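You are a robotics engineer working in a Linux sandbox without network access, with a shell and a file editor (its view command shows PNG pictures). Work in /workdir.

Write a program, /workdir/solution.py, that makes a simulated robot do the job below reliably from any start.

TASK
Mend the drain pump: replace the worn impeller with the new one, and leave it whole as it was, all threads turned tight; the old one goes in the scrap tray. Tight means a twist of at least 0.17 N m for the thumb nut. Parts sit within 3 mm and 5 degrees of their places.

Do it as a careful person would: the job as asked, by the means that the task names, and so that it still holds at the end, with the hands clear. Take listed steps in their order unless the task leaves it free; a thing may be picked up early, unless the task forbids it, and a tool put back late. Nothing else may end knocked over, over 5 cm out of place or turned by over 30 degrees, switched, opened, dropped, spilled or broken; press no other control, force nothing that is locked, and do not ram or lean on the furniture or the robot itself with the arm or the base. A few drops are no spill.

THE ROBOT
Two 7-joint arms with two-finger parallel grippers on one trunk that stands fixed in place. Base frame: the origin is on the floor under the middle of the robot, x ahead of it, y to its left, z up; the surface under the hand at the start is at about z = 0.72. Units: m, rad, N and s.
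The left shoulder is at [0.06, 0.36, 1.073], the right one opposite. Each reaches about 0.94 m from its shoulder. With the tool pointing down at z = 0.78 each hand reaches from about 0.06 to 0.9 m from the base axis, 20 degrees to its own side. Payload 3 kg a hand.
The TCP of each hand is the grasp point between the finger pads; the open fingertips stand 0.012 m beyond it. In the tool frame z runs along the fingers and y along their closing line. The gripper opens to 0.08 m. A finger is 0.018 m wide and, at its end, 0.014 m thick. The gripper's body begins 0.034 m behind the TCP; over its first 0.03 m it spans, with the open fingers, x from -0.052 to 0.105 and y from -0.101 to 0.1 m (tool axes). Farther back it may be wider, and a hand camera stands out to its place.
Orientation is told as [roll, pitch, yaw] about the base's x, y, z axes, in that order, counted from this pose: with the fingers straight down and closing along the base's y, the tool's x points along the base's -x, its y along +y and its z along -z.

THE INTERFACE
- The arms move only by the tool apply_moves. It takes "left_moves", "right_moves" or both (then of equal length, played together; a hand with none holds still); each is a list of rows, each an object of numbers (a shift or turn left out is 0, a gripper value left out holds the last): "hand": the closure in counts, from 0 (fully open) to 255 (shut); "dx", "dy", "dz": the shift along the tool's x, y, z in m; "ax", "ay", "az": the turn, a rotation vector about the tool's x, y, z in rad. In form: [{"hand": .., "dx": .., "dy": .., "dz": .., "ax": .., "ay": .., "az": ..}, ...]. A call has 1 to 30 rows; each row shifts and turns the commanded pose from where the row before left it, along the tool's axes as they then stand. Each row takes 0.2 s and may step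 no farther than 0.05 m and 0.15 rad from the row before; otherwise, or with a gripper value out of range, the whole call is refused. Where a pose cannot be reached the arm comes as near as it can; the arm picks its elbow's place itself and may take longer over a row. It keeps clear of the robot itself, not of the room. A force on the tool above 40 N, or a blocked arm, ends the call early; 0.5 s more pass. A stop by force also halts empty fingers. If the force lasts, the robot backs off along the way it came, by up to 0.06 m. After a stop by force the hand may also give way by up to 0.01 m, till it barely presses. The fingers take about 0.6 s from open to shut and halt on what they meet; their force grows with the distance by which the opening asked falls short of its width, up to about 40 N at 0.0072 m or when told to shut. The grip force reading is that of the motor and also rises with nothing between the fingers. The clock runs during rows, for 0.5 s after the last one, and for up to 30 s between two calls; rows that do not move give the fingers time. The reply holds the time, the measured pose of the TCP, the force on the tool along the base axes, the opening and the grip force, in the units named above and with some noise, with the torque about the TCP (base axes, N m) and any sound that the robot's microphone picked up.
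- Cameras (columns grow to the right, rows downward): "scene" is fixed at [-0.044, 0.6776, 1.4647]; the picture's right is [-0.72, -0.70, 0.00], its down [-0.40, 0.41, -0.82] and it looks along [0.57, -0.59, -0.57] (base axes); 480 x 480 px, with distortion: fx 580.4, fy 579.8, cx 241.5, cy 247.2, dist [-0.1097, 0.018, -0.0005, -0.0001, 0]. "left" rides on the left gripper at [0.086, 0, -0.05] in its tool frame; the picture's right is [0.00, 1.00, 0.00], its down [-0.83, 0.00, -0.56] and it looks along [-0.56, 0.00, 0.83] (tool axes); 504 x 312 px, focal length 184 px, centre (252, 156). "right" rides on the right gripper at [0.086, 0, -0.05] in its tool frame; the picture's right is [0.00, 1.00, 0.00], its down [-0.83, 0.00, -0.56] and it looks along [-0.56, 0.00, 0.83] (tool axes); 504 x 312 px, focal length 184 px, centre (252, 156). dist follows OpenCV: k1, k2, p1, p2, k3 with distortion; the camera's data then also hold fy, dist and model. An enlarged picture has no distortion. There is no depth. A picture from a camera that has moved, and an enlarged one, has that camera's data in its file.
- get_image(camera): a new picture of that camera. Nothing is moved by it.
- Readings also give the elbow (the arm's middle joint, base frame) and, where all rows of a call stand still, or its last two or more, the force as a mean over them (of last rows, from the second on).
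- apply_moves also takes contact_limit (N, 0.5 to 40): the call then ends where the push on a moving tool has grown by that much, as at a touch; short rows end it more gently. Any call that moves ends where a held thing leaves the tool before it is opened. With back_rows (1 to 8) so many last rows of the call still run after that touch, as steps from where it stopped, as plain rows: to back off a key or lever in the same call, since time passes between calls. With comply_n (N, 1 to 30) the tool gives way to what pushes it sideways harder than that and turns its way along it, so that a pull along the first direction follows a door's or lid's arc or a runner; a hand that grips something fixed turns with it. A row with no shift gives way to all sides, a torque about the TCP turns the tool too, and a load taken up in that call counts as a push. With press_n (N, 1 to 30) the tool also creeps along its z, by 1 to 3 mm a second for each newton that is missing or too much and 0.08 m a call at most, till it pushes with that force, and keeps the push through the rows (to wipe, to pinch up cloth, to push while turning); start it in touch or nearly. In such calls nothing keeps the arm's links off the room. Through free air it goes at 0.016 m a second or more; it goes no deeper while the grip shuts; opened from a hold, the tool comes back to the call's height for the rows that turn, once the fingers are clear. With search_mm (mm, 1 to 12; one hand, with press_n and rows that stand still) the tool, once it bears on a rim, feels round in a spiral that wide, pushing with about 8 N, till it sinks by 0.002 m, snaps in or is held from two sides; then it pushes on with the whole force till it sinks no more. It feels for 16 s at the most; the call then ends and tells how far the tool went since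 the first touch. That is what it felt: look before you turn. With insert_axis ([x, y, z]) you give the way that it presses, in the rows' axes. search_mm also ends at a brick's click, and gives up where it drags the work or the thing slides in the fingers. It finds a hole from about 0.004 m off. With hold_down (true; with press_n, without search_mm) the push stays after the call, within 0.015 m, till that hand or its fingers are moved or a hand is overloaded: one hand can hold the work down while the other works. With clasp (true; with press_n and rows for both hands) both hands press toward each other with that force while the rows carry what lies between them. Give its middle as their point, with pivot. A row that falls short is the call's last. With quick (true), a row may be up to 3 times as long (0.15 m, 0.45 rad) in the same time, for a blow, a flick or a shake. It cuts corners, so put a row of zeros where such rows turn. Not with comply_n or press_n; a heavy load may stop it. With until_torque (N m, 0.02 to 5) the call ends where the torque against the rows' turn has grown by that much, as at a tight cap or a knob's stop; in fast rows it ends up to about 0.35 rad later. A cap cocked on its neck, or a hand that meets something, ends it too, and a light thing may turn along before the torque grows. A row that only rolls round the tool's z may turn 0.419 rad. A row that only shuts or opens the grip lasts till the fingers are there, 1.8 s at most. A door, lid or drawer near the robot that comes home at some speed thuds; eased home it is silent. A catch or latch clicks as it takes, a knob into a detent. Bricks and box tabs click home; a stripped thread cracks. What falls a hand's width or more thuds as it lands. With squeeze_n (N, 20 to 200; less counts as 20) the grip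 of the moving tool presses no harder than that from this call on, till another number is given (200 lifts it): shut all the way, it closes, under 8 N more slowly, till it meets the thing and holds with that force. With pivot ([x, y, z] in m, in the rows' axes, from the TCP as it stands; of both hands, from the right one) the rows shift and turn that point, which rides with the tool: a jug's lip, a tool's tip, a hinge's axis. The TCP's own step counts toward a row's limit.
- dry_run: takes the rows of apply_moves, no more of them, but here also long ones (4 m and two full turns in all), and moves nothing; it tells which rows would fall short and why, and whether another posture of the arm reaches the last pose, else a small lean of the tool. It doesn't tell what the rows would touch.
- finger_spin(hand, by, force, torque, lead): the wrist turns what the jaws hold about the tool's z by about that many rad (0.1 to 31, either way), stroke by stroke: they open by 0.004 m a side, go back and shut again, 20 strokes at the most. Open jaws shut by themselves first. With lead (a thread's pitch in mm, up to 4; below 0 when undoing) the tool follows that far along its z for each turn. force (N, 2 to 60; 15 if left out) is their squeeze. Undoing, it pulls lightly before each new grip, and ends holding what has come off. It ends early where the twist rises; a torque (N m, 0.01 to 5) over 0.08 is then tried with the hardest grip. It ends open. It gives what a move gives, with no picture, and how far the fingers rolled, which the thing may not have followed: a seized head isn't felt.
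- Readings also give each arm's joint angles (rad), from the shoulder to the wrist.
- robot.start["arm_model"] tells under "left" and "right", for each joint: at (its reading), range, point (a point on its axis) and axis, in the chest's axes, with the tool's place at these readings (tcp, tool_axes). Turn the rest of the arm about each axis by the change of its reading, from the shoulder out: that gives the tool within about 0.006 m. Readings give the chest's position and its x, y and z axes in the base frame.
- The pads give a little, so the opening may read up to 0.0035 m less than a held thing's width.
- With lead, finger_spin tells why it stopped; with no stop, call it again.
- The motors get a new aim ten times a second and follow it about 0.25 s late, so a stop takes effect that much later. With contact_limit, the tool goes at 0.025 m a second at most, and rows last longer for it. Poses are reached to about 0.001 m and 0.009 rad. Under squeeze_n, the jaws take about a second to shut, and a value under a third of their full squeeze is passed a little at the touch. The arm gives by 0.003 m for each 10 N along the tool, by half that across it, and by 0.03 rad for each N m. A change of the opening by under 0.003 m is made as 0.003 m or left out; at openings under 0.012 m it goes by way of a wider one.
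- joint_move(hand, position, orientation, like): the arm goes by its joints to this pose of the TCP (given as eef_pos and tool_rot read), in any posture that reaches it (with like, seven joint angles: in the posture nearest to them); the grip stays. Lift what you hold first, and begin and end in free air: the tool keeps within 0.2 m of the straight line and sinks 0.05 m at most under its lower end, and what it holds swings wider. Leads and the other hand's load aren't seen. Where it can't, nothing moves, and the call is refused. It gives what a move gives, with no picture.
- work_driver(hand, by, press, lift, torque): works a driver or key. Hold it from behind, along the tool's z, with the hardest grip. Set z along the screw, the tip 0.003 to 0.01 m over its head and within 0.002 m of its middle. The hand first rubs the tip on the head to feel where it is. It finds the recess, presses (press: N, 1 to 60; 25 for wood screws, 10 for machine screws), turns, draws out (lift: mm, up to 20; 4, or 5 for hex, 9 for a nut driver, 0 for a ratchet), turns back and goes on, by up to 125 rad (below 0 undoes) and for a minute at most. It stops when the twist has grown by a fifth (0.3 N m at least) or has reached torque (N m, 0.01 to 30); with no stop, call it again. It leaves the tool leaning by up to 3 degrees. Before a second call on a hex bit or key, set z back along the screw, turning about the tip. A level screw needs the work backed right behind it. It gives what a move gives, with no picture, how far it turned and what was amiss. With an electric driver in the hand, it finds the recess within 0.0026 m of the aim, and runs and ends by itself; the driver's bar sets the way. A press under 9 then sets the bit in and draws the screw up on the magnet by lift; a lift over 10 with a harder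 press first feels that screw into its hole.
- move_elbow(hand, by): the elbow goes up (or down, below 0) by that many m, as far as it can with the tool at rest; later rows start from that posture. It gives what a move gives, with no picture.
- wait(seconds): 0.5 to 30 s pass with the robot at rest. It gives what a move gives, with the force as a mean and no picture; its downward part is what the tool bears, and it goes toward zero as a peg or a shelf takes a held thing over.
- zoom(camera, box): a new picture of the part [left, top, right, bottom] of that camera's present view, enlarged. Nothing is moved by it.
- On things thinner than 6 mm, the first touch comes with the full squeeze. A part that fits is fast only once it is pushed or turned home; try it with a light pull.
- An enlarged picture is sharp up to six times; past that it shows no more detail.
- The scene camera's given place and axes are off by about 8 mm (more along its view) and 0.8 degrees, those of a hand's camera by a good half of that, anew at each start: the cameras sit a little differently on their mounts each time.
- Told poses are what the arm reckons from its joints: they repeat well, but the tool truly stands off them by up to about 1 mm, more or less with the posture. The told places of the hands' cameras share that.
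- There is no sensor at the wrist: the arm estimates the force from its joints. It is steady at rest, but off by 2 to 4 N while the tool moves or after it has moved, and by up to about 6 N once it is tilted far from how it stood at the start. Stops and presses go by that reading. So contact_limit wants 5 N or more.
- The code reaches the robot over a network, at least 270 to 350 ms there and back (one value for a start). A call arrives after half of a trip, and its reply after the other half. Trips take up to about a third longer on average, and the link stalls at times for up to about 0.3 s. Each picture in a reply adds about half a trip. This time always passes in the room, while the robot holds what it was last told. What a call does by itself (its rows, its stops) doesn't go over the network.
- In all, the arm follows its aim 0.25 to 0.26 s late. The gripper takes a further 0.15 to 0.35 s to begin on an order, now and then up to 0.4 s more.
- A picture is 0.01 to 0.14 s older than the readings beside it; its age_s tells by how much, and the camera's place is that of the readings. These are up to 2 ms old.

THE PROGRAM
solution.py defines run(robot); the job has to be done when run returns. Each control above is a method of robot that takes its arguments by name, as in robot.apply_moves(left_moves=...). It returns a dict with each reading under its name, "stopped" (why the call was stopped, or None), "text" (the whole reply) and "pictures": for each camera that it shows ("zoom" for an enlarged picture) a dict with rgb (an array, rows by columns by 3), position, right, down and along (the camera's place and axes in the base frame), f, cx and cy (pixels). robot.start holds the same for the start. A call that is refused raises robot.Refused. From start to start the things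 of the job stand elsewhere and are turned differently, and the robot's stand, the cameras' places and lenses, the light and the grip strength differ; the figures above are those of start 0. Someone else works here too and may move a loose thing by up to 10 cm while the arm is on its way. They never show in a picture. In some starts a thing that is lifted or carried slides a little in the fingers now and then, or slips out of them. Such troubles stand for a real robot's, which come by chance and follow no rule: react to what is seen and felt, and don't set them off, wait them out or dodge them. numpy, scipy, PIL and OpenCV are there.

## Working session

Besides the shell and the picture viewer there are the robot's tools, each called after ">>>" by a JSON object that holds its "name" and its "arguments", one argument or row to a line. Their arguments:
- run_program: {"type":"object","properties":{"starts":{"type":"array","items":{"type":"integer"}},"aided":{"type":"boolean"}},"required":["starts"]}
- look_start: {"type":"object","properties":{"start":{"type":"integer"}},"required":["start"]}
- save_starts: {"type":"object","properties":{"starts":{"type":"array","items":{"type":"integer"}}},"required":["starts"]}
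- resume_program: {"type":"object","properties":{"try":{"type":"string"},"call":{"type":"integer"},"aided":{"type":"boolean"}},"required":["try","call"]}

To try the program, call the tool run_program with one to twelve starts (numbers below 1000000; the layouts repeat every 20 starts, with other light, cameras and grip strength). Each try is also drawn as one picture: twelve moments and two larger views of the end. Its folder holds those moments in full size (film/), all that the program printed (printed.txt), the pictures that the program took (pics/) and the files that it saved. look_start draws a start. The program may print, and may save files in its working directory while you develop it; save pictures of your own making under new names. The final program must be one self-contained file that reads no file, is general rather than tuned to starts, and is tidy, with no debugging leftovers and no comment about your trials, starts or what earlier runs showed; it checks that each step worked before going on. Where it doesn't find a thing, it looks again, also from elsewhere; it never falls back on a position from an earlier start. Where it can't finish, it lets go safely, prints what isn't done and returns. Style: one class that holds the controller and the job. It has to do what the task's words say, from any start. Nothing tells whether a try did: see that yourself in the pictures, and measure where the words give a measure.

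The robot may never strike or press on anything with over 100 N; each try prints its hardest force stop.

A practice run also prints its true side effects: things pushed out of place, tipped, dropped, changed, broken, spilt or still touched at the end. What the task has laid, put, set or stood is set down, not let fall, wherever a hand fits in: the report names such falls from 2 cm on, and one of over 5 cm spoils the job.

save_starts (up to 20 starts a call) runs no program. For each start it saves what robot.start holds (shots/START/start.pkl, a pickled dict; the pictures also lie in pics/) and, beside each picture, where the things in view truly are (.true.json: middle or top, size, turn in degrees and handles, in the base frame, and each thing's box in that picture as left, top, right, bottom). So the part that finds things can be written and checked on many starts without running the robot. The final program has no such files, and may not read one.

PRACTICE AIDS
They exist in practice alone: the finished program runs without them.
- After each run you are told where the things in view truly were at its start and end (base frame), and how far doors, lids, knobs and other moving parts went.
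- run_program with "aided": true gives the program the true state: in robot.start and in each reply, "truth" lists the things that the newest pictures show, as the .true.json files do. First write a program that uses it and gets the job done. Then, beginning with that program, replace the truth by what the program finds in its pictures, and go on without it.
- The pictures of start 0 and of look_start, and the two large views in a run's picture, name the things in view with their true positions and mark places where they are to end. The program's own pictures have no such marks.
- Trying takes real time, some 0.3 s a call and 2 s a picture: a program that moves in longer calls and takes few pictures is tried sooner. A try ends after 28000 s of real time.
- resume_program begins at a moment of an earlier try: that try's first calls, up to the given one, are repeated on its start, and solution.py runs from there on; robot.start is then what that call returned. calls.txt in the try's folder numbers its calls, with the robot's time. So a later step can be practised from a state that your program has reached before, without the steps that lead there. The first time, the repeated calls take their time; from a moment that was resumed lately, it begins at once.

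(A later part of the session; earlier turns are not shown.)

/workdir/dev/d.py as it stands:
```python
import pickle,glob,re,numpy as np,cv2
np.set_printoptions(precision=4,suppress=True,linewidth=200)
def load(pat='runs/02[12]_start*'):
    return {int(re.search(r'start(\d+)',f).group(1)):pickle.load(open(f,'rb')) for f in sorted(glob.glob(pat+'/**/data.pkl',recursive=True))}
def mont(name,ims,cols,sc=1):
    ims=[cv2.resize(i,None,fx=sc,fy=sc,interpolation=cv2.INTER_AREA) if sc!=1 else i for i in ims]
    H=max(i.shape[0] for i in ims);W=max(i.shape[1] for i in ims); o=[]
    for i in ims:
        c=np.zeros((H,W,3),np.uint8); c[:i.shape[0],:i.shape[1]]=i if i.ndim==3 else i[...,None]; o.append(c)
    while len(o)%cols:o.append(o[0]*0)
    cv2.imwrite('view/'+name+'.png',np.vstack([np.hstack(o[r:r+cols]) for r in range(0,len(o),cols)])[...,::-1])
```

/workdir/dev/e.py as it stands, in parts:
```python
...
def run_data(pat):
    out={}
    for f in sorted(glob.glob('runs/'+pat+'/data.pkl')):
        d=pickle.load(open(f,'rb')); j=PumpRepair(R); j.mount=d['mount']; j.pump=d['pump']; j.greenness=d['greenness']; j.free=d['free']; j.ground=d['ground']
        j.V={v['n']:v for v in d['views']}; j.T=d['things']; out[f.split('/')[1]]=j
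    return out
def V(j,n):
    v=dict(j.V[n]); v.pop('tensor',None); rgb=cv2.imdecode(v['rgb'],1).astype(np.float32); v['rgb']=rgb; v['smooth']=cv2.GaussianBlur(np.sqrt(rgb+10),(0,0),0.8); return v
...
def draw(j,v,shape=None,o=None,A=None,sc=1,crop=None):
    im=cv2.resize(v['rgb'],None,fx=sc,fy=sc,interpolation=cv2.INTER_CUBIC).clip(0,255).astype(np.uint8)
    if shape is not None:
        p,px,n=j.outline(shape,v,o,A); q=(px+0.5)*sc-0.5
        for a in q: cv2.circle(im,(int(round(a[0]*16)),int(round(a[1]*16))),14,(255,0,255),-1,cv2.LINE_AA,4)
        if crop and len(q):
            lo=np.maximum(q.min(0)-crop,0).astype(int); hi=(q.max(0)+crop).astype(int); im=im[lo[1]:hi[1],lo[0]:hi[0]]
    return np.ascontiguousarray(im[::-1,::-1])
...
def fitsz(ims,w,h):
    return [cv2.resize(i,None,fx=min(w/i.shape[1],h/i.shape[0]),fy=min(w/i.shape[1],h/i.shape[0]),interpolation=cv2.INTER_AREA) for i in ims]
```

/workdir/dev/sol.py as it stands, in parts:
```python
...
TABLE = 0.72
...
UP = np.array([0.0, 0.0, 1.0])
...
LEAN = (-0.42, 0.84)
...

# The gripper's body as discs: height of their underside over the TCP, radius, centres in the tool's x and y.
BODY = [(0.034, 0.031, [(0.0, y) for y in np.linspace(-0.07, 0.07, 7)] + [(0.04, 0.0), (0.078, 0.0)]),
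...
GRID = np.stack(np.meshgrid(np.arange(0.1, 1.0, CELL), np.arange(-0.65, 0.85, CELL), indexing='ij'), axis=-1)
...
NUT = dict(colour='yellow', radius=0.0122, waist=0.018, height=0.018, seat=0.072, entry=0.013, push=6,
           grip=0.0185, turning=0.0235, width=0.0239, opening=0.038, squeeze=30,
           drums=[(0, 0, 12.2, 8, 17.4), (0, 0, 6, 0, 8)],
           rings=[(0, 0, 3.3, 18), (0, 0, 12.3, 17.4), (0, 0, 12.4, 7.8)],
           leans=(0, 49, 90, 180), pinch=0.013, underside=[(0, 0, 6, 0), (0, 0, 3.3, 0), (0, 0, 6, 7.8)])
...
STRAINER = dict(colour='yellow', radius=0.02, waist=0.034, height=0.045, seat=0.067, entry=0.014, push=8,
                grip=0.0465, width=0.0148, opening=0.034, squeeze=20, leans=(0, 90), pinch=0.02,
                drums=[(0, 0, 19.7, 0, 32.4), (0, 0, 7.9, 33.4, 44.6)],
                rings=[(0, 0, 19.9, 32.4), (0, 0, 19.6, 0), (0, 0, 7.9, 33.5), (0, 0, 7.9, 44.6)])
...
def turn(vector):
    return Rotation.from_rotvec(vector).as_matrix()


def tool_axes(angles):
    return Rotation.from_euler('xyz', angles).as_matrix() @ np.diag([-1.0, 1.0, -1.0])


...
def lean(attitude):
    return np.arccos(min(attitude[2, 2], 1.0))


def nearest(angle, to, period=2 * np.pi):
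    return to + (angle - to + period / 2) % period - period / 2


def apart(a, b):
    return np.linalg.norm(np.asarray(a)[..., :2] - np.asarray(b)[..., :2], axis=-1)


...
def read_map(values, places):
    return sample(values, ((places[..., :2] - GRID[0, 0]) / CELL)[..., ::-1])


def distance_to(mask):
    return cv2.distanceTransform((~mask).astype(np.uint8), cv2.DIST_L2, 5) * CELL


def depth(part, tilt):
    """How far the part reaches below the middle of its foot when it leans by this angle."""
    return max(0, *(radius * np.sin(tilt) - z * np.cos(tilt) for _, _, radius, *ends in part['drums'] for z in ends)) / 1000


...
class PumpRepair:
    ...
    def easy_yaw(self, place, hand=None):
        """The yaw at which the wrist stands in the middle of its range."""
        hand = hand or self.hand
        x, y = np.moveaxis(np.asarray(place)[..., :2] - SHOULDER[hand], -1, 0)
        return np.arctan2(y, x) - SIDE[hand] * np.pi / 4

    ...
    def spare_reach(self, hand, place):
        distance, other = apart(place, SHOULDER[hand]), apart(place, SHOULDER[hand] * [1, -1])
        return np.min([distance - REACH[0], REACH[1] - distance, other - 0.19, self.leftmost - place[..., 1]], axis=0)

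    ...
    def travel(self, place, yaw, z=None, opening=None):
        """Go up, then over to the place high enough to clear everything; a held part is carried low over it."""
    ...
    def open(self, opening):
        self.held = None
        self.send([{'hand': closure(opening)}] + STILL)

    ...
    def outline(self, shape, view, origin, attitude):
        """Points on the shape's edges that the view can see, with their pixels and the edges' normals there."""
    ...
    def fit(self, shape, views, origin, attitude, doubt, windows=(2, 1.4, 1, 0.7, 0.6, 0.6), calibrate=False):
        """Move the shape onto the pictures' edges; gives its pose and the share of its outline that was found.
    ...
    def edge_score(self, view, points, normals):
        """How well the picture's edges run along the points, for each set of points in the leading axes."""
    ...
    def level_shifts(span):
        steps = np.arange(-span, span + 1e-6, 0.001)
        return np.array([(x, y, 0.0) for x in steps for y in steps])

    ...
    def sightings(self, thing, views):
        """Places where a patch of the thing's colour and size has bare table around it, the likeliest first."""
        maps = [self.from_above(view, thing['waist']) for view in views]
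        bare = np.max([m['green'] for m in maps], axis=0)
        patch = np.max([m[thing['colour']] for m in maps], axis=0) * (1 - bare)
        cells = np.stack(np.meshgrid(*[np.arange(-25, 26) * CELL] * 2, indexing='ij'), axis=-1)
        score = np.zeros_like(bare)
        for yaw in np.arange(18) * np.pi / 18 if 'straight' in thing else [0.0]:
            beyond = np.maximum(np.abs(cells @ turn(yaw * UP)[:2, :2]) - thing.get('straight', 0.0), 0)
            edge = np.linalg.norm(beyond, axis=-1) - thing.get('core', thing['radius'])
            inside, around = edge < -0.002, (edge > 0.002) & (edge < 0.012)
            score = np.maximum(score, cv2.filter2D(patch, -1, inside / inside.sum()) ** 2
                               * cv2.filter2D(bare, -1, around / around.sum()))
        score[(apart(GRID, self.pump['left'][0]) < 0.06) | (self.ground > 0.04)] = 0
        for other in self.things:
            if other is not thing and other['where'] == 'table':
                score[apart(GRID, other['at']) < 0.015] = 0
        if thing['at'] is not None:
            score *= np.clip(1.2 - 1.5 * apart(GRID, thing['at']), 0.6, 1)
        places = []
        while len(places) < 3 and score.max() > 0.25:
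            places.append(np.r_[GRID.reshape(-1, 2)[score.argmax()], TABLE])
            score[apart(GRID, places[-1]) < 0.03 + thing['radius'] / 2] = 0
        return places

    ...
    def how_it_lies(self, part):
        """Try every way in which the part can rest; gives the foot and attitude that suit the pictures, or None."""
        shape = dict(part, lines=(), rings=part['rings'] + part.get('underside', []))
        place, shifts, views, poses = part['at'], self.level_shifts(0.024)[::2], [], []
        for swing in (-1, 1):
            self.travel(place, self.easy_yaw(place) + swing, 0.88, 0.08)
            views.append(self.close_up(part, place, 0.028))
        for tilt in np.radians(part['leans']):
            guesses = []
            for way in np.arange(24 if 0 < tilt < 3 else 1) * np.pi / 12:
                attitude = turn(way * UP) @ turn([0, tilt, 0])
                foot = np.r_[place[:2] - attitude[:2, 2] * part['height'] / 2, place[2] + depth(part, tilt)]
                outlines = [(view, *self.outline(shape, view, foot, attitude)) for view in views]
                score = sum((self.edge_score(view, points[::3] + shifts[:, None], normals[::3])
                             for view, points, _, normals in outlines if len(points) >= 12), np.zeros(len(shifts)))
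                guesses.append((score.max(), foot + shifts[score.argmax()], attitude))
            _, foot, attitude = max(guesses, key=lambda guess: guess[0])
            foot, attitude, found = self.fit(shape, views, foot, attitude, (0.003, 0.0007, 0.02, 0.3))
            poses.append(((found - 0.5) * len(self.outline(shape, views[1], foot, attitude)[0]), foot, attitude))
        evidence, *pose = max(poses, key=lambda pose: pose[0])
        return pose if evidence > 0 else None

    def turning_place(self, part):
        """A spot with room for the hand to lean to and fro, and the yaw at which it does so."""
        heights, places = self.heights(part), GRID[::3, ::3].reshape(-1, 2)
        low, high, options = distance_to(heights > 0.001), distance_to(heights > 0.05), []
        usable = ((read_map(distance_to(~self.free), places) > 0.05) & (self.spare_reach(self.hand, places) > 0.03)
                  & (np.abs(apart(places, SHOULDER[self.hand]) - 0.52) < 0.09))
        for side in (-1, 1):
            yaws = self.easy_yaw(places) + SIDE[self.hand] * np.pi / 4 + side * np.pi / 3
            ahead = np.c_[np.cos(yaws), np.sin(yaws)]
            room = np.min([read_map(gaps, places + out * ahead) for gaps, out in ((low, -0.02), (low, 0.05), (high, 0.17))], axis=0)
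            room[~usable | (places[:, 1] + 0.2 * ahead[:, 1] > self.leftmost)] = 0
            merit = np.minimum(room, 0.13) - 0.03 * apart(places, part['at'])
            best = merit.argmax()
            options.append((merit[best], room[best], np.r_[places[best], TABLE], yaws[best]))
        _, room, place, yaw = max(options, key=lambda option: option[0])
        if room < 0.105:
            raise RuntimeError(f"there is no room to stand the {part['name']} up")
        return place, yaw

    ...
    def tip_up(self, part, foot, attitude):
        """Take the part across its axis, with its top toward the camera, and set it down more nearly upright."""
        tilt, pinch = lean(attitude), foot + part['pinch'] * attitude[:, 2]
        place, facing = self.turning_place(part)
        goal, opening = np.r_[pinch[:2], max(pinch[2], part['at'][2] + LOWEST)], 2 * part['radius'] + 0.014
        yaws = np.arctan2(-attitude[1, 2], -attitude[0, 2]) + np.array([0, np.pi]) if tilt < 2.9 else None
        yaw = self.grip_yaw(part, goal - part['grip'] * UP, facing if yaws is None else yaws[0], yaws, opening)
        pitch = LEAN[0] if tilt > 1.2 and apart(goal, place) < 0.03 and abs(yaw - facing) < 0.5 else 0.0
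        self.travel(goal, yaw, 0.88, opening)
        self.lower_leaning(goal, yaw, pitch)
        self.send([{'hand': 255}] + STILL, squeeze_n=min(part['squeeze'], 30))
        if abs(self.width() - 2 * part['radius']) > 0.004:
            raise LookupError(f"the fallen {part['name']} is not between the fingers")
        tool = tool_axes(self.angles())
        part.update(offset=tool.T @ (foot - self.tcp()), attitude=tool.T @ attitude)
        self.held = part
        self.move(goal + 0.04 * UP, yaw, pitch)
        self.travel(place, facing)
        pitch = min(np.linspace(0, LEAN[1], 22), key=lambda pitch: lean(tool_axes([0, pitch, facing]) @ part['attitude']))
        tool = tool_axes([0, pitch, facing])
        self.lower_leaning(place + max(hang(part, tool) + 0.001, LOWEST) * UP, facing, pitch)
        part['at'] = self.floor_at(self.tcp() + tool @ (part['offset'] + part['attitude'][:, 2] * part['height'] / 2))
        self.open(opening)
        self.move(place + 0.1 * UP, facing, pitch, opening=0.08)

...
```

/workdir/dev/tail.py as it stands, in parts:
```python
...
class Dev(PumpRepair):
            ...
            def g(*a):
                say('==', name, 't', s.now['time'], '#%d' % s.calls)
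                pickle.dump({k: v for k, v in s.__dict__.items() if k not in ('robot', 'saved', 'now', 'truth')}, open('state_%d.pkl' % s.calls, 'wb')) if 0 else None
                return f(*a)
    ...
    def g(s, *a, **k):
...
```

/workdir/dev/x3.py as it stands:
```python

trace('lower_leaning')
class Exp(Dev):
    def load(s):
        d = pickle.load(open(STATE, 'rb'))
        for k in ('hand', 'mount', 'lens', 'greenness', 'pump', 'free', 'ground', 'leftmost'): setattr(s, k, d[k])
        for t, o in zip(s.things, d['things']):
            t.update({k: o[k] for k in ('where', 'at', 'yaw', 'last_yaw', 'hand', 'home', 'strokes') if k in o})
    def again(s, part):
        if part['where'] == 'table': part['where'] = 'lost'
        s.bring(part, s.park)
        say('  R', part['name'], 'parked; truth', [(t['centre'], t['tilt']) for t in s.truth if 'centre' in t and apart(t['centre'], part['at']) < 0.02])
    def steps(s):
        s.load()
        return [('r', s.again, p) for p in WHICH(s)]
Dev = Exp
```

```bash
cd /workdir/dev; grep "fit how_it_lies" ../runs/034_start15/log.txt | tail -34 | head -14 | cut -c1-200; python - <<'E'
from e import *
j=run_data('034_*')['034_start15']; ims=[]
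for n in (67,68,69,70,71,72,75,76):
    v=V(j,n); f=j.V[n+n%2].get('fits')
    ims.append(draw(j,v,STRAINER,f[-1]['o'],f[-1]['A']) if f else draw(j,v))
mont('a',fitsz(ims,380,280),4)
E
```

```text
      fit how_it_lies pic 58 #603 [638.3, 443.7, 719.6] d [0.13, 0.65, -0.36] yaw 0.0 lean 0.1 q 0.88 [([0.638, 0.443, 0.729], -156.0, 0)]
      fit how_it_lies pic 58 #603 [647.0, 441.3, 724.5] d [0.25, -0.01, 0.0] yaw 164.8 lean 48.7 q 0.41 [([0.638, 0.443, 0.729], -156.0, 0)]
      fit how_it_lies pic 58 #603 [648.3, 449.7, 732.3] d [0.34, 0.13, 0.14] yaw 31.8 lean 90.4 q 0.35 [([0.638, 0.443, 0.729], -156.0, 0)]
      fit how_it_lies pic 58 #603 [638.1, 440.7, 737.5] d [-0.13, -0.38, 0.12] yaw -180.0 lean 179.9 q 0.21 [([0.638, 0.443, 0.729], -156.0, 0)]
      fit how_it_lies pic 63 #639 [425.9, 57.4, 719.9] d [0.31, 0.1, -0.07] yaw -0.0 lean 0.3 q 0.84 [([0.425, 0.058, 0.729], -166.0, 0)]
      fit how_it_lies pic 63 #639 [425.9, 66.7, 724.5] d [0.27, 0.6, -0.06] yaw -90.6 lean 49.0 q 0.46 [([0.425, 0.058, 0.729], -166.0, 0)]
      fit how_it_lies pic 63 #639 [414.0, 60.8, 732.0] d [0.1, 0.15, -0.18] yaw 166.2 lean 90.5 q 0.35 [([0.425, 0.058, 0.729], -166.0, 0)]
      fit how_it_lies pic 63 #639 [425.8, 57.4, 737.6] d [0.25, 0.15, 0.23] yaw 179.9 lean 179.8 q 0.29 [([0.425, 0.058, 0.729], -166.0, 0)]
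      fit how_it_lies pic 68 #668 [452.6, -178.9, 719.8] d [0.57, 0.06, -0.16] yaw 0.1 lean 0.7 q 0.37 [([0.459, -0.182, 0.74], -90.0, 90)]
      fit how_it_lies pic 68 #668 [436.7, -182.1, 740.1] d [0.2, -0.09, 0.41] yaw 179.7 lean 90.3 q 0.73 [([0.459, -0.182, 0.74], -90.0, 90)]
      fit how_it_lies pic 70 #704 [635.2, 433.1, 719.9] d [-0.12, -0.43, -0.08] yaw -0.0 lean 0.8 q 0.32 [([0.636, 0.437, 0.74], -142.0, 90)]
      fit how_it_lies pic 70 #704 [621.1, 454.9, 739.6] d [0.72, 0.4, -0.08] yaw -48.7 lean 89.5 q 0.35 [([0.636, 0.437, 0.74], -142.0, 90)]
      fit how_it_lies pic 72 #713 [635.1, 433.1, 719.9] d [-0.16, -0.47, -0.14] yaw -0.1 lean 0.5 q 0.29 [([0.636, 0.437, 0.74], -142.0, 90)]
      fit how_it_lies pic 72 #713 [625.6, 456.9, 739.4] d [-0.48, -0.21, -0.29] yaw -58.0 lean 89.5 q 0.32 [([0.636, 0.437, 0.74], -142.0, 90)]Traceback (most recent call last):
  File "<stdin>", line 1, in <module>
  File "/workdir/dev/e.py", line 2, in <module>
    from d import *
ModuleNotFoundError: No module named 'd'
```

View /workdir/view/a.png

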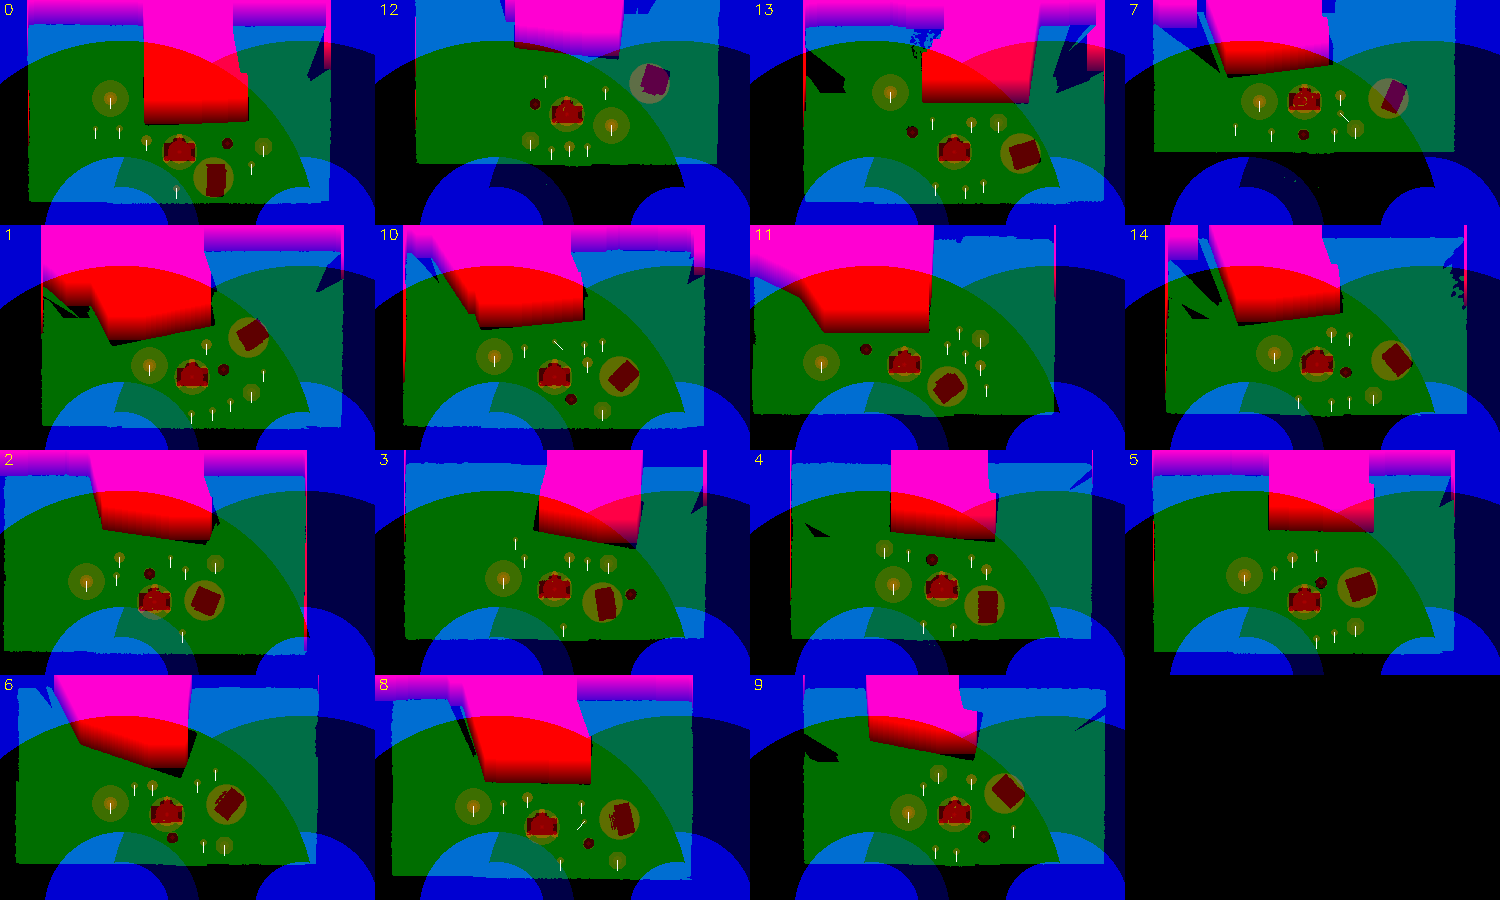

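```bash
cd /workdir/dev; export PYTHONPATH=/workdir/dev; python - <<'E'
from e import *
j=run_data('034_*')['034_start15']; ims=[]
for n in (67,68,69,70,71,72,75,76):
    v=V(j,n); f=j.V[n+n%2].get('fits')
    ims.append(draw(j,v,STRAINER,f[-1]['o'],f[-1]['A']) if f else draw(j,v))
mont('a',fitsz(ims,380,280),4)
E
```

```text
Traceback (most recent call last):
  File "<stdin>", line 1, in <module>
  File "/workdir/dev/e.py", line 2, in <module>
    from d import *
  File "/workdir/dev/d.py", line 1, in <module>
    import pickle,glob,re,numpy as np,cv2
ModuleNotFoundError: No module named 'cv2'
```

View /workdir/view/a.png

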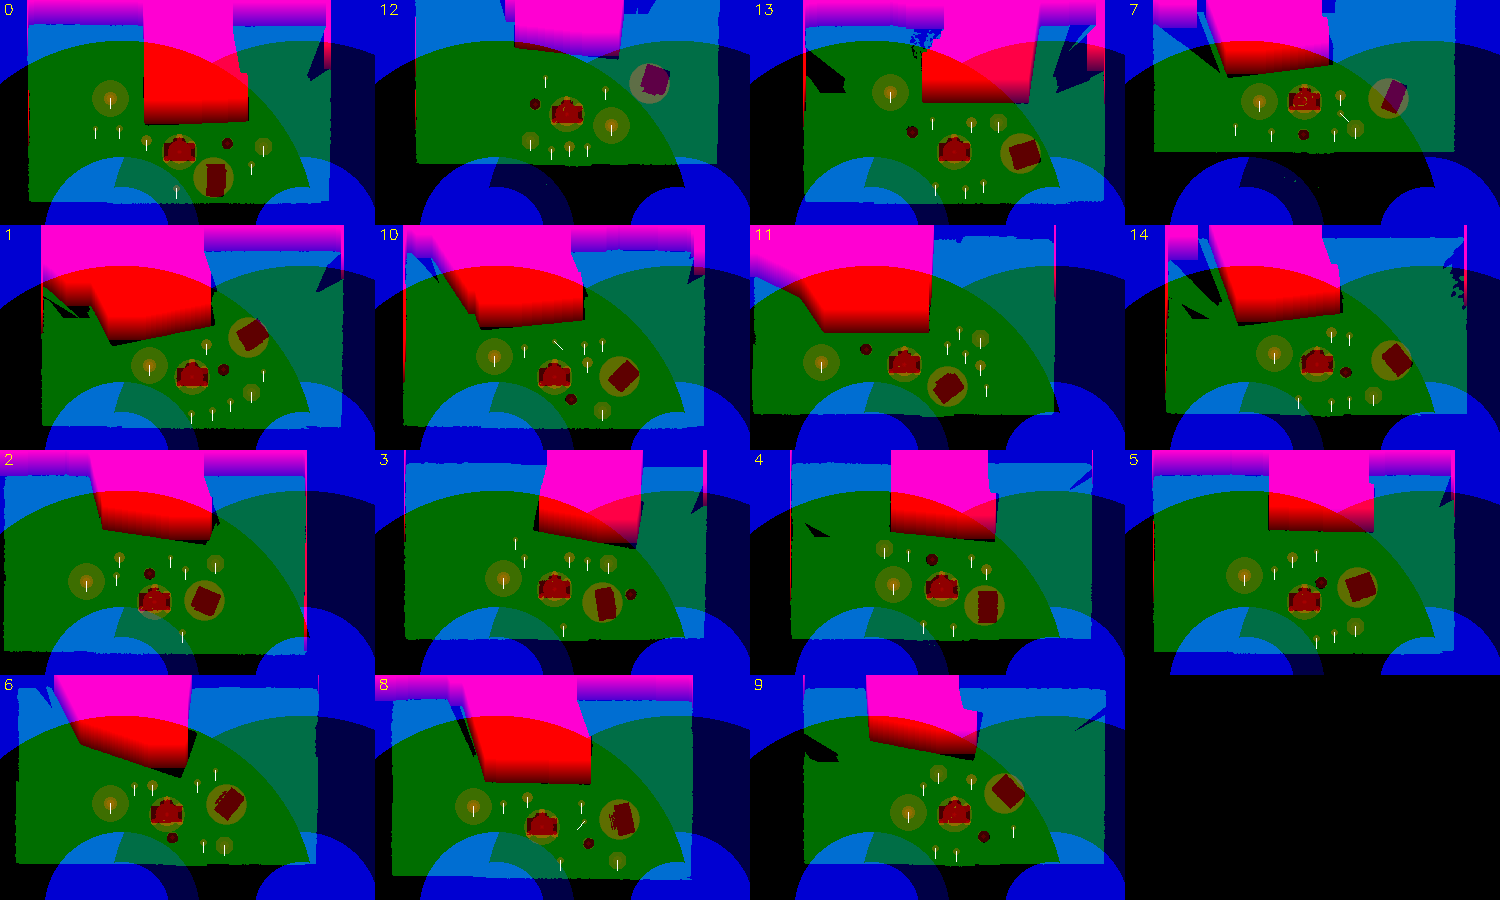

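```bash
cd /workdir/dev; cat > q.py <<'E'
from e import *
j=run_data('034_*')['034_start15']; ims=[]
for n in (67,68,69,70,71,72,75,76):
    v=V(j,n); f=j.V[n+n%2].get('fits')
    ims.append(draw(j,v,STRAINER,f[-1]['o'],f[-1]['A']) if f else draw(j,v))
mont('b',fitsz(ims,380,280),4); print('ok')
E
python q.py
```

```text
ok
```

View /workdir/view/b.png

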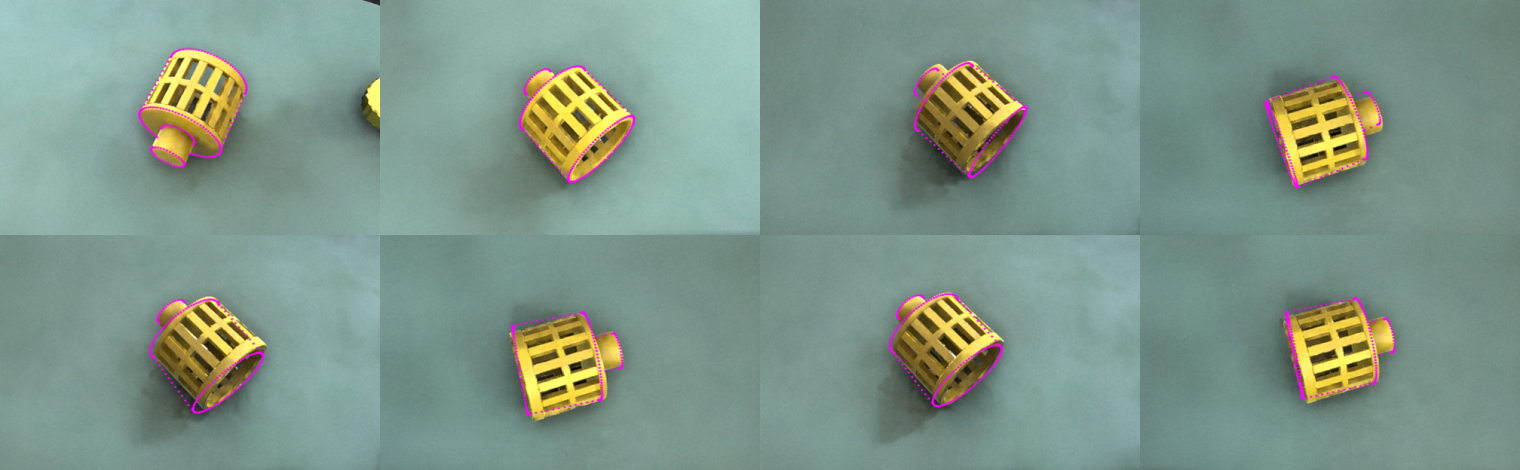

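```bash
cd /workdir/dev; cat > q.py <<'E'
from e import *
import time
j=run_data('034_*')['034_start15']
def lies(j,part,views,place,N,win,top,span=0.024):
    shape = dict(part, lines=(), rings=part['rings'] + part.get('underside', [])); shifts=j.level_shifts(span)[::2]; out=[]
    for tilt in np.radians(part['leans']):
        guesses=[]
        for way in np.arange(N if 0 < tilt < 3 else 1) * 2*np.pi / N:
            attitude = turn(way * UP) @ turn([0, tilt, 0])
            foot = np.r_[place[:2] - attitude[:2, 2] * part['height'] / 2, place[2] + depth(part, tilt)]
            outlines = [(view, *j.outline(shape, view, foot, attitude)) for view in views]
            score = sum((j.edge_score(view, points[::3] + shifts[:, None], normals[::3]) for view, points, _, normals in outlines if len(points) >= 12), np.zeros(len(shifts)))
            guesses.append((score.max(), foot + shifts[score.argmax()], attitude))
        guesses.sort(key=lambda g:-g[0])
        out.append(max(j.fit(shape, views, f, A, (0.003, 0.0007, 0.02, 0.3),win)[2] for _,f,A in guesses[:top]))
    return out
W0=(2,1.4,1,.7,.6,.6); W1=(3,3,2,2,2,1.4,1.4,1,1,.7,.6,.6); W2=(2,2,2,1.4,1.4,1.4,1,1,.7,.7,.6,.6)
for n,v in j.V.items():
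    f=v.get('fits')
    if f and f[0]['who']=='how_it_lies' and (n<66 and n%3==0 or 66<n<90):
        part=STRAINER if 'strainer' in f[0]['name'] else NUT
        views=[V(j,m) for m in f[0]['views']]; place=np.r_[v['tcp'][:2],TABLE]
        tr=[t['tilt'] for t in v['truth'] if 'centre' in t and apart(t['centre'],place)<0.03]
        r=[]
        for N,win,top in ((24,W0,1),(48,W0,1),(24,W1,1),(48,W1,1),(48,W2,1),(36,W2,3)):
            t=time.time(); r.append(' '.join('%.2f'%q for q in lies(j,part,views,place,N,win,top)))
        print(n,tr,' | '.join(r),'%.1f'%(time.time()-t),flush=True)
E
timeout 570 python q.py
```

```text
6 [49] 0.38 0.83 0.45 0.40 | 0.38 0.89 0.45 0.40 | 0.41 0.89 0.46 0.41 | 0.41 0.89 0.46 0.41 | 0.38 0.88 0.46 0.41 | 0.38 0.89 0.47 0.41 1.9
12 [90] 0.37 0.39 0.63 0.32 | 0.37 0.39 0.63 0.32 | 0.37 0.49 0.65 0.31 | 0.37 0.49 0.65 0.31 | 0.39 0.44 0.63 0.28 | 0.39 0.46 0.67 0.28 1.3
18 [53] 0.46 0.84 0.42 0.39 | 0.46 0.85 0.42 0.39 | 0.43 0.84 0.44 0.32 | 0.43 0.85 0.44 0.32 | 0.44 0.85 0.44 0.38 | 0.44 0.85 0.47 0.38 1.3
27 [] 0.37 0.28 0.35 0.38 | 0.37 0.34 0.35 0.38 | 0.37 0.32 0.35 0.41 | 0.37 0.34 0.35 0.41 | 0.34 0.36 0.33 0.39 | 0.34 0.35 0.41 0.39 1.4
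33 [] 0.03 0.03 0.03 0.03 | 0.03 0.04 0.03 0.03 | 0.04 0.03 0.03 0.03 | 0.04 0.04 0.03 0.03 | 0.04 0.04 0.03 0.03 | 0.04 0.04 0.03 0.03 1.4
39 [180] 0.37 0.37 0.39 0.66 | 0.37 0.37 0.39 0.66 | 0.37 0.40 0.38 0.66 | 0.37 0.46 0.38 0.66 | 0.44 0.36 0.39 0.65 | 0.44 0.43 0.42 0.65 1.4
48 [] 0.02 0.02 0.02 0.02 | 0.02 0.02 0.02 0.02 | 0.02 0.02 0.02 0.02 | 0.02 0.02 0.02 0.02 | 0.02 0.02 0.02 0.01 | 0.02 0.02 0.02 0.01 1.3
54 [180] 0.36 0.47 0.34 0.60 | 0.36 0.43 0.34 0.60 | 0.46 0.52 0.35 0.63 | 0.46 0.51 0.35 0.63 | 0.37 0.46 0.33 0.63 | 0.37 0.54 0.41 0.63 1.4
63 [0] 0.82 0.44 0.36 0.29 | 0.82 0.44 0.38 0.29 | 0.82 0.45 0.32 0.31 | 0.82 0.45 0.34 0.31 | 0.82 0.45 0.35 0.31 | 0.82 0.46 0.35 0.31 1.4
68 [90] 0.33 0.74 | 0.33 0.74 | 0.37 0.74 | 0.37 0.74 | 0.36 0.75 | 0.36 0.75 0.8
70 [90] 0.29 0.26 | 0.29 0.72 | 0.33 0.73 | 0.33 0.72 | 0.34 0.71 | 0.34 0.71 0.8
72 [90] 0.28 0.37 | 0.28 0.80 | 0.29 0.79 | 0.29 0.79 | 0.30 0.75 | 0.30 0.78 0.8
76 [90] 0.32 0.46 | 0.32 0.85 | 0.34 0.83 | 0.34 0.81 | 0.32 0.81 | 0.32 0.81 0.8
78 [0] 0.21 0.29 | 0.21 0.29 | 0.21 0.27 | 0.21 0.27 | 0.22 0.29 | 0.22 0.32 0.8
82 [90] 0.32 0.46 | 0.32 0.84 | 0.30 0.82 | 0.30 0.84 | 0.30 0.84 | 0.30 0.85 0.8
84 [0] 0.21 0.32 | 0.21 0.32 | 0.21 0.34 | 0.21 0.34 | 0.21 0.33 | 0.21 0.33 0.8
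88 [90] 0.31 0.43 | 0.31 0.83 | 0.31 0.82 | 0.31 0.82 | 0.32 0.82 | 0.32 0.83 0.8
```

```bash
cd /workdir/dev; python - <<'E'
s=open('sol.py').read()
def rep(a,b,n=1):
    global s
    assert s.count(a)==n,(a,s.count(a)); s=s.replace(a,b)
rep("np.arange(24 if 0 < tilt < 3 else 1) * np.pi / 12","np.arange(48 if 0 < tilt < 3 else 1) * np.pi / 24")
rep("score[apart(GRID, other['at']) < 0.015] = 0","score[apart(GRID, other['at']) < 0.021] = 0")
rep("""        self.travel(place, facing)
        pitch = min(np.linspace(0, LEAN[1], 22), key=lambda pitch: lean(tool_axes([0, pitch, facing]) @ part['attitude']))
""","""        pitch = min(np.linspace(0, LEAN[1], 22), key=lambda pitch: lean(tool_axes([0, pitch, 0]) @ part['attitude']))
        if not pitch:
            easy = self.easy_yaw(place)
            facing = np.clip(nearest(facing + np.pi, easy), easy - 2.4, easy + 2.4)
        self.travel(place, facing)
""")
rep('''        """Take the part across its axis, with its top toward the camera, and set it down more nearly upright."""
''','''        """Take the part across its axis and set it down more nearly upright.

        That needs its top toward the camera; a part that can only be taken the other way is set down turned round.
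        """
''')
open('sol.py','w').write(s)
E
cd ..; (cat dev/sol.py dev/tail.py; echo "STATE='/workdir/runs/030_start15/state.pkl'; WHICH=lambda s: [s.stack[1],s.nuts[0],s.stack[3]]"; cat dev/x3.py) > solution.py; python -c "import solution"; rm -f log.txt
```

```text
(no output)
```

>>> {"name": "resume_program", "arguments": {
  "try": "030_start15",
  "call": 501,
  "aided": true
}}

```text
start 15: the program ran to its end; ended at 1729 s after 161 calls; force stops 0; side effects: none; picture: runs/035_start15/film.png
truly, at the start (base frame, m): new impeller middle [0.67, 0.057, 0.735], turned -104.0 degrees; yellow strainer middle [0.54, -0.02, 0.809], turned -90.0 degrees; grey pump cover middle [0.555, -0.02, 0.822], turned -90.0 degrees; thumb nut middle [0.6, -0.02, 0.801], turned -90.0 degrees; thumb nut middle [0.51, 0.032, 0.801], turned -90.0 degrees; thumb nut middle [0.51, -0.072, 0.801], turned -90.0 degrees; scrap tray top [0.69, -0.1, 0.724], turned 12.0 degrees; scrap tray middle [0.69, -0.1, 0.735], turned 12.0 degrees
truly, at the end (base frame, m): new impeller middle [0.67, 0.057, 0.735], turned -104.0 degrees; wear plate middle [0.626, 0.226, 0.731], turned -90.0 degrees; yellow strainer middle [0.697, 0.522, 0.742], turned 45.0 degrees; grey pump cover middle [0.511, 0.207, 0.755], turned -79.0 degrees; red shaft cap middle [0.397, 0.13, 0.727], turned -90.0 degrees; thumb nut middle [0.399, 0.013, 0.733], turned 70.0 degrees; thumb nut middle [0.41, -0.113, 0.731], turned 61.0 degrees; thumb nut middle [0.449, 0.078, 0.729], turned -114.0 degrees; worn impeller middle [0.538, 0.334, 0.735], turned -92.0 degrees; scrap tray top [0.69, -0.1, 0.724], turned 12.0 degrees
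Trying again: the strainer slipped out of the fingers.
Stopped: the strainer is not to be found. Not done: r; r; r.
```

```bash
cd /workdir; grep -v " travel \|feel_down\|note_hold\|look_at_hold\|turning_place" runs/035_start15/log.txt | cut -c1-200 | awk '!/fit how_it_lies/ || / q 0\.[5-9]/'
```

```text
      fit how_it_lies pic 2 #8 [436.6, -182.1, 740.1] d [0.13, -0.09, 0.4] yaw -1.6 lean 89.9 q 0.72 [([0.459, -0.182, 0.74], -90.0, 90)]
    lower_leaning left [[0.4566, -0.1823, 0.7401], -0.0125, 0.0] -> None tcp [456.6, -182.2, 740.9] yaw -0.8 F [0.3, -0.3, -0.7] w 0.0538 g 0.1  
    lower_leaning left [[0.64, 0.442, 0.7416], 1.7551, 0.0] -> None tcp [639.5, 441.8, 741.1] yaw 100.9 F [1.0, 0.9, -0.5] w 0.0392 g 20.3  
    tip_up left ['strainer', [0.4366, -0.1821, 0.7401], [[0.0013, 0.0125, 0.9999], [-0.0, 0.9999, -0.0125], [-1.0, -0.0, 0.0013]]] -> None tcp [640.0, 441.8, 820.1] yaw 100.3 F [0.9, -0.3, -1.7] w 0.0
      fit how_it_lies pic 4 #44 [644.9, 423.1, 740.5] d [1.8, 0.1, 0.85] yaw -78.9 lean 90.9 q 0.77 [([0.641, 0.445, 0.74], 11.0, 90)]
    lower_leaning left [[0.6415, 0.4428, 0.7402], -1.3973, -0.42] -> None tcp [641.4, 442.5, 739.7] yaw -80.0 F [0.9, -0.8, -1.4] w 0.0529 g 0.1  
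    lower_leaning left [[0.64, 0.442, 0.7459], -0.9067, 0.84] -> None tcp [640.0, 441.4, 746.2] yaw -51.9 F [2.0, 1.5, 0.2] w 0.0392 g 16.8  
    tip_up left ['strainer', [0.6449, 0.4231, 0.7405], [[0.0031, -0.985, -0.1726], [-0.0156, -0.1726, 0.9849], [-0.9999, -0.0003, -0.0159]]] -> None tcp [640.0, 442.4, 819.8] yaw -51.9 F [1.9, 1.6, -0
      fit how_it_lies pic 6 #80 [646.0, 432.4, 719.7] d [0.26, 0.51, -0.28] yaw 0.0 lean 0.3 q 0.88 [([0.646, 0.432, 0.742], 46.0, 0)]
    stand_up left ['strainer'] -> True tcp [639.8, 441.7, 879.4] yaw 20.3 F [3.0, 0.3, -1.5] w 0.0801 g 0.0  
      fit measure pic 7 #83 [645.8, 432.7, 719.8] d [-0.12, 0.32, -0.15] yaw -0.2 lean 0.0 q 0.92 [([0.646, 0.432, 0.742], 46.0, 0)]
      fit measure pic 8 #90 [645.7, 432.6, 720.4] d [-0.08, -0.04, 0.38] yaw -0.2 lean 0.0 q 0.93 [([0.646, 0.432, 0.742], 46.0, 0)]
    parking_place left ['strainer', {'left'}] -> (array([ 0.46 , -0.182,  0.72 ]), np.float64(0.0)) tcp [645.5, 433.1, 767.2] yaw 0.2 F [0.7, -0.2, 0.4] w 0.0148 g 19.9  
      ! #100 apply_moves stopped in row 8 (left hand): the held thing left the tool; the commanded pose is now the measured one [0.6453, 0.4337, 0.8498] [1.8, -1.4, -2.1] 0.0
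        truth [([0.648, 0.435, 0.742], 46.0, 0)]
        truth [([0.648, 0.435, 0.742], 46.0, 0)]
      fit how_it_lies pic 11 #112 [648.2, 434.7, 719.8] d [-0.11, 0.04, -0.2] yaw 0.0 lean 0.4 q 0.87 [([0.648, 0.435, 0.742], 46.0, 0)]
    stand_up left ['strainer'] -> True tcp [644.9, 433.1, 879.7] yaw 19.7 F [0.6, -0.7, -0.7] w 0.0801 g 0.0  
      fit measure pic 12 #115 [648.2, 434.8, 719.9] d [0.11, 0.05, -0.1] yaw -0.2 lean 0.0 q 0.93 [([0.648, 0.435, 0.742], 46.0, 0)]
      fit measure pic 13 #119 [648.2, 434.8, 719.9] d [0.0, -0.0, -0.1] yaw -0.2 lean 0.0 q 0.04 
    sightings left ['strainer', '..'] -> [array([0.696, 0.522, 0.72 ]), array([0.548, 0.354, 0.72 ])] tcp [695.7, 434.2, 999.7] yaw -39.9 F [1.6, 0.6, -2.5] w 0.033 g 0.0  
    stand_up left ['strainer'] -> False tcp [547.5, 353.7, 879.7] yaw 11.8 F [1.5, 0.9, -0.5] w 0.0798 g 0.2  
    sightings left ['strainer', '..'] -> [array([0.696, 0.522, 0.72 ]), array([0.548, 0.354, 0.72 ])] tcp [645.1, 442.4, 999.6] yaw -97.8 F [0.7, 2.2, -1.4] w 0.0798 g 0.0  
    stand_up left ['strainer'] -> False tcp [547.5, 354.5, 879.8] yaw 11.6 F [1.7, 1.5, -0.8] w 0.0798 g 0.1  
    sightings left ['strainer', '..'] -> [array([0.696, 0.522, 0.72 ])] tcp [645.1, 313.8, 999.9] yaw 17.1 F [2.5, 0.8, -0.6] w 0.0798 g 0.0  
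    sightings left ['strainer', '..'] -> [array([0.696, 0.522, 0.72 ])] tcp [776.8, 432.2, 999.9] yaw -39.8 F [1.3, -0.1, -2.7] w 0.0798 g 0.1  
    sightings left ['strainer', '..'] -> [array([0.696, 0.522, 0.72 ])] tcp [645.1, 442.5, 1000.0] yaw -40.2 F [1.4, 0.2, -1.5] w 0.0798 g 0.0  
    sightings left ['strainer', '..'] -> [array([0.684, 0.486, 0.72 ])] tcp [645.6, 184.0, 1000.0] yaw -40.1 F [1.5, 0.2, -1.7] w 0.0798 g 0.1  
end 1728.9 pics 29 cpu 10
```

```bash
cd /workdir/dev; python - <<'E'
s=open('sol.py').read()
def rep(a,b,n=1):
    global s
    assert s.count(a)==n,(a,s.count(a)); s=s.replace(a,b)
rep("""        usable = ((read_map(distance_to(~self.free), places) > 0.05) & (self.spare_reach(self.hand, places) > 0.03)
""","""        spare = self.spare_reach(self.hand, places)
        usable = ((read_map(distance_to(~self.free), places) > 0.05) & (spare > 0.03)
""")
rep("""merit = np.minimum(room, 0.13) - 0.03 * apart(places, part['at'])""","""merit = np.minimum(room, 0.12) + 0.1 * np.minimum(spare, 0.13) - 0.02 * apart(places, part['at'])""")
open('sol.py','w').write(s)
E
cp sol.py sol_v7.py; cd ..; cat dev/sol.py dev/tail.py > solution.py; python -c "import solution"; rm -f log.txt
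```

```text
(no output)
```

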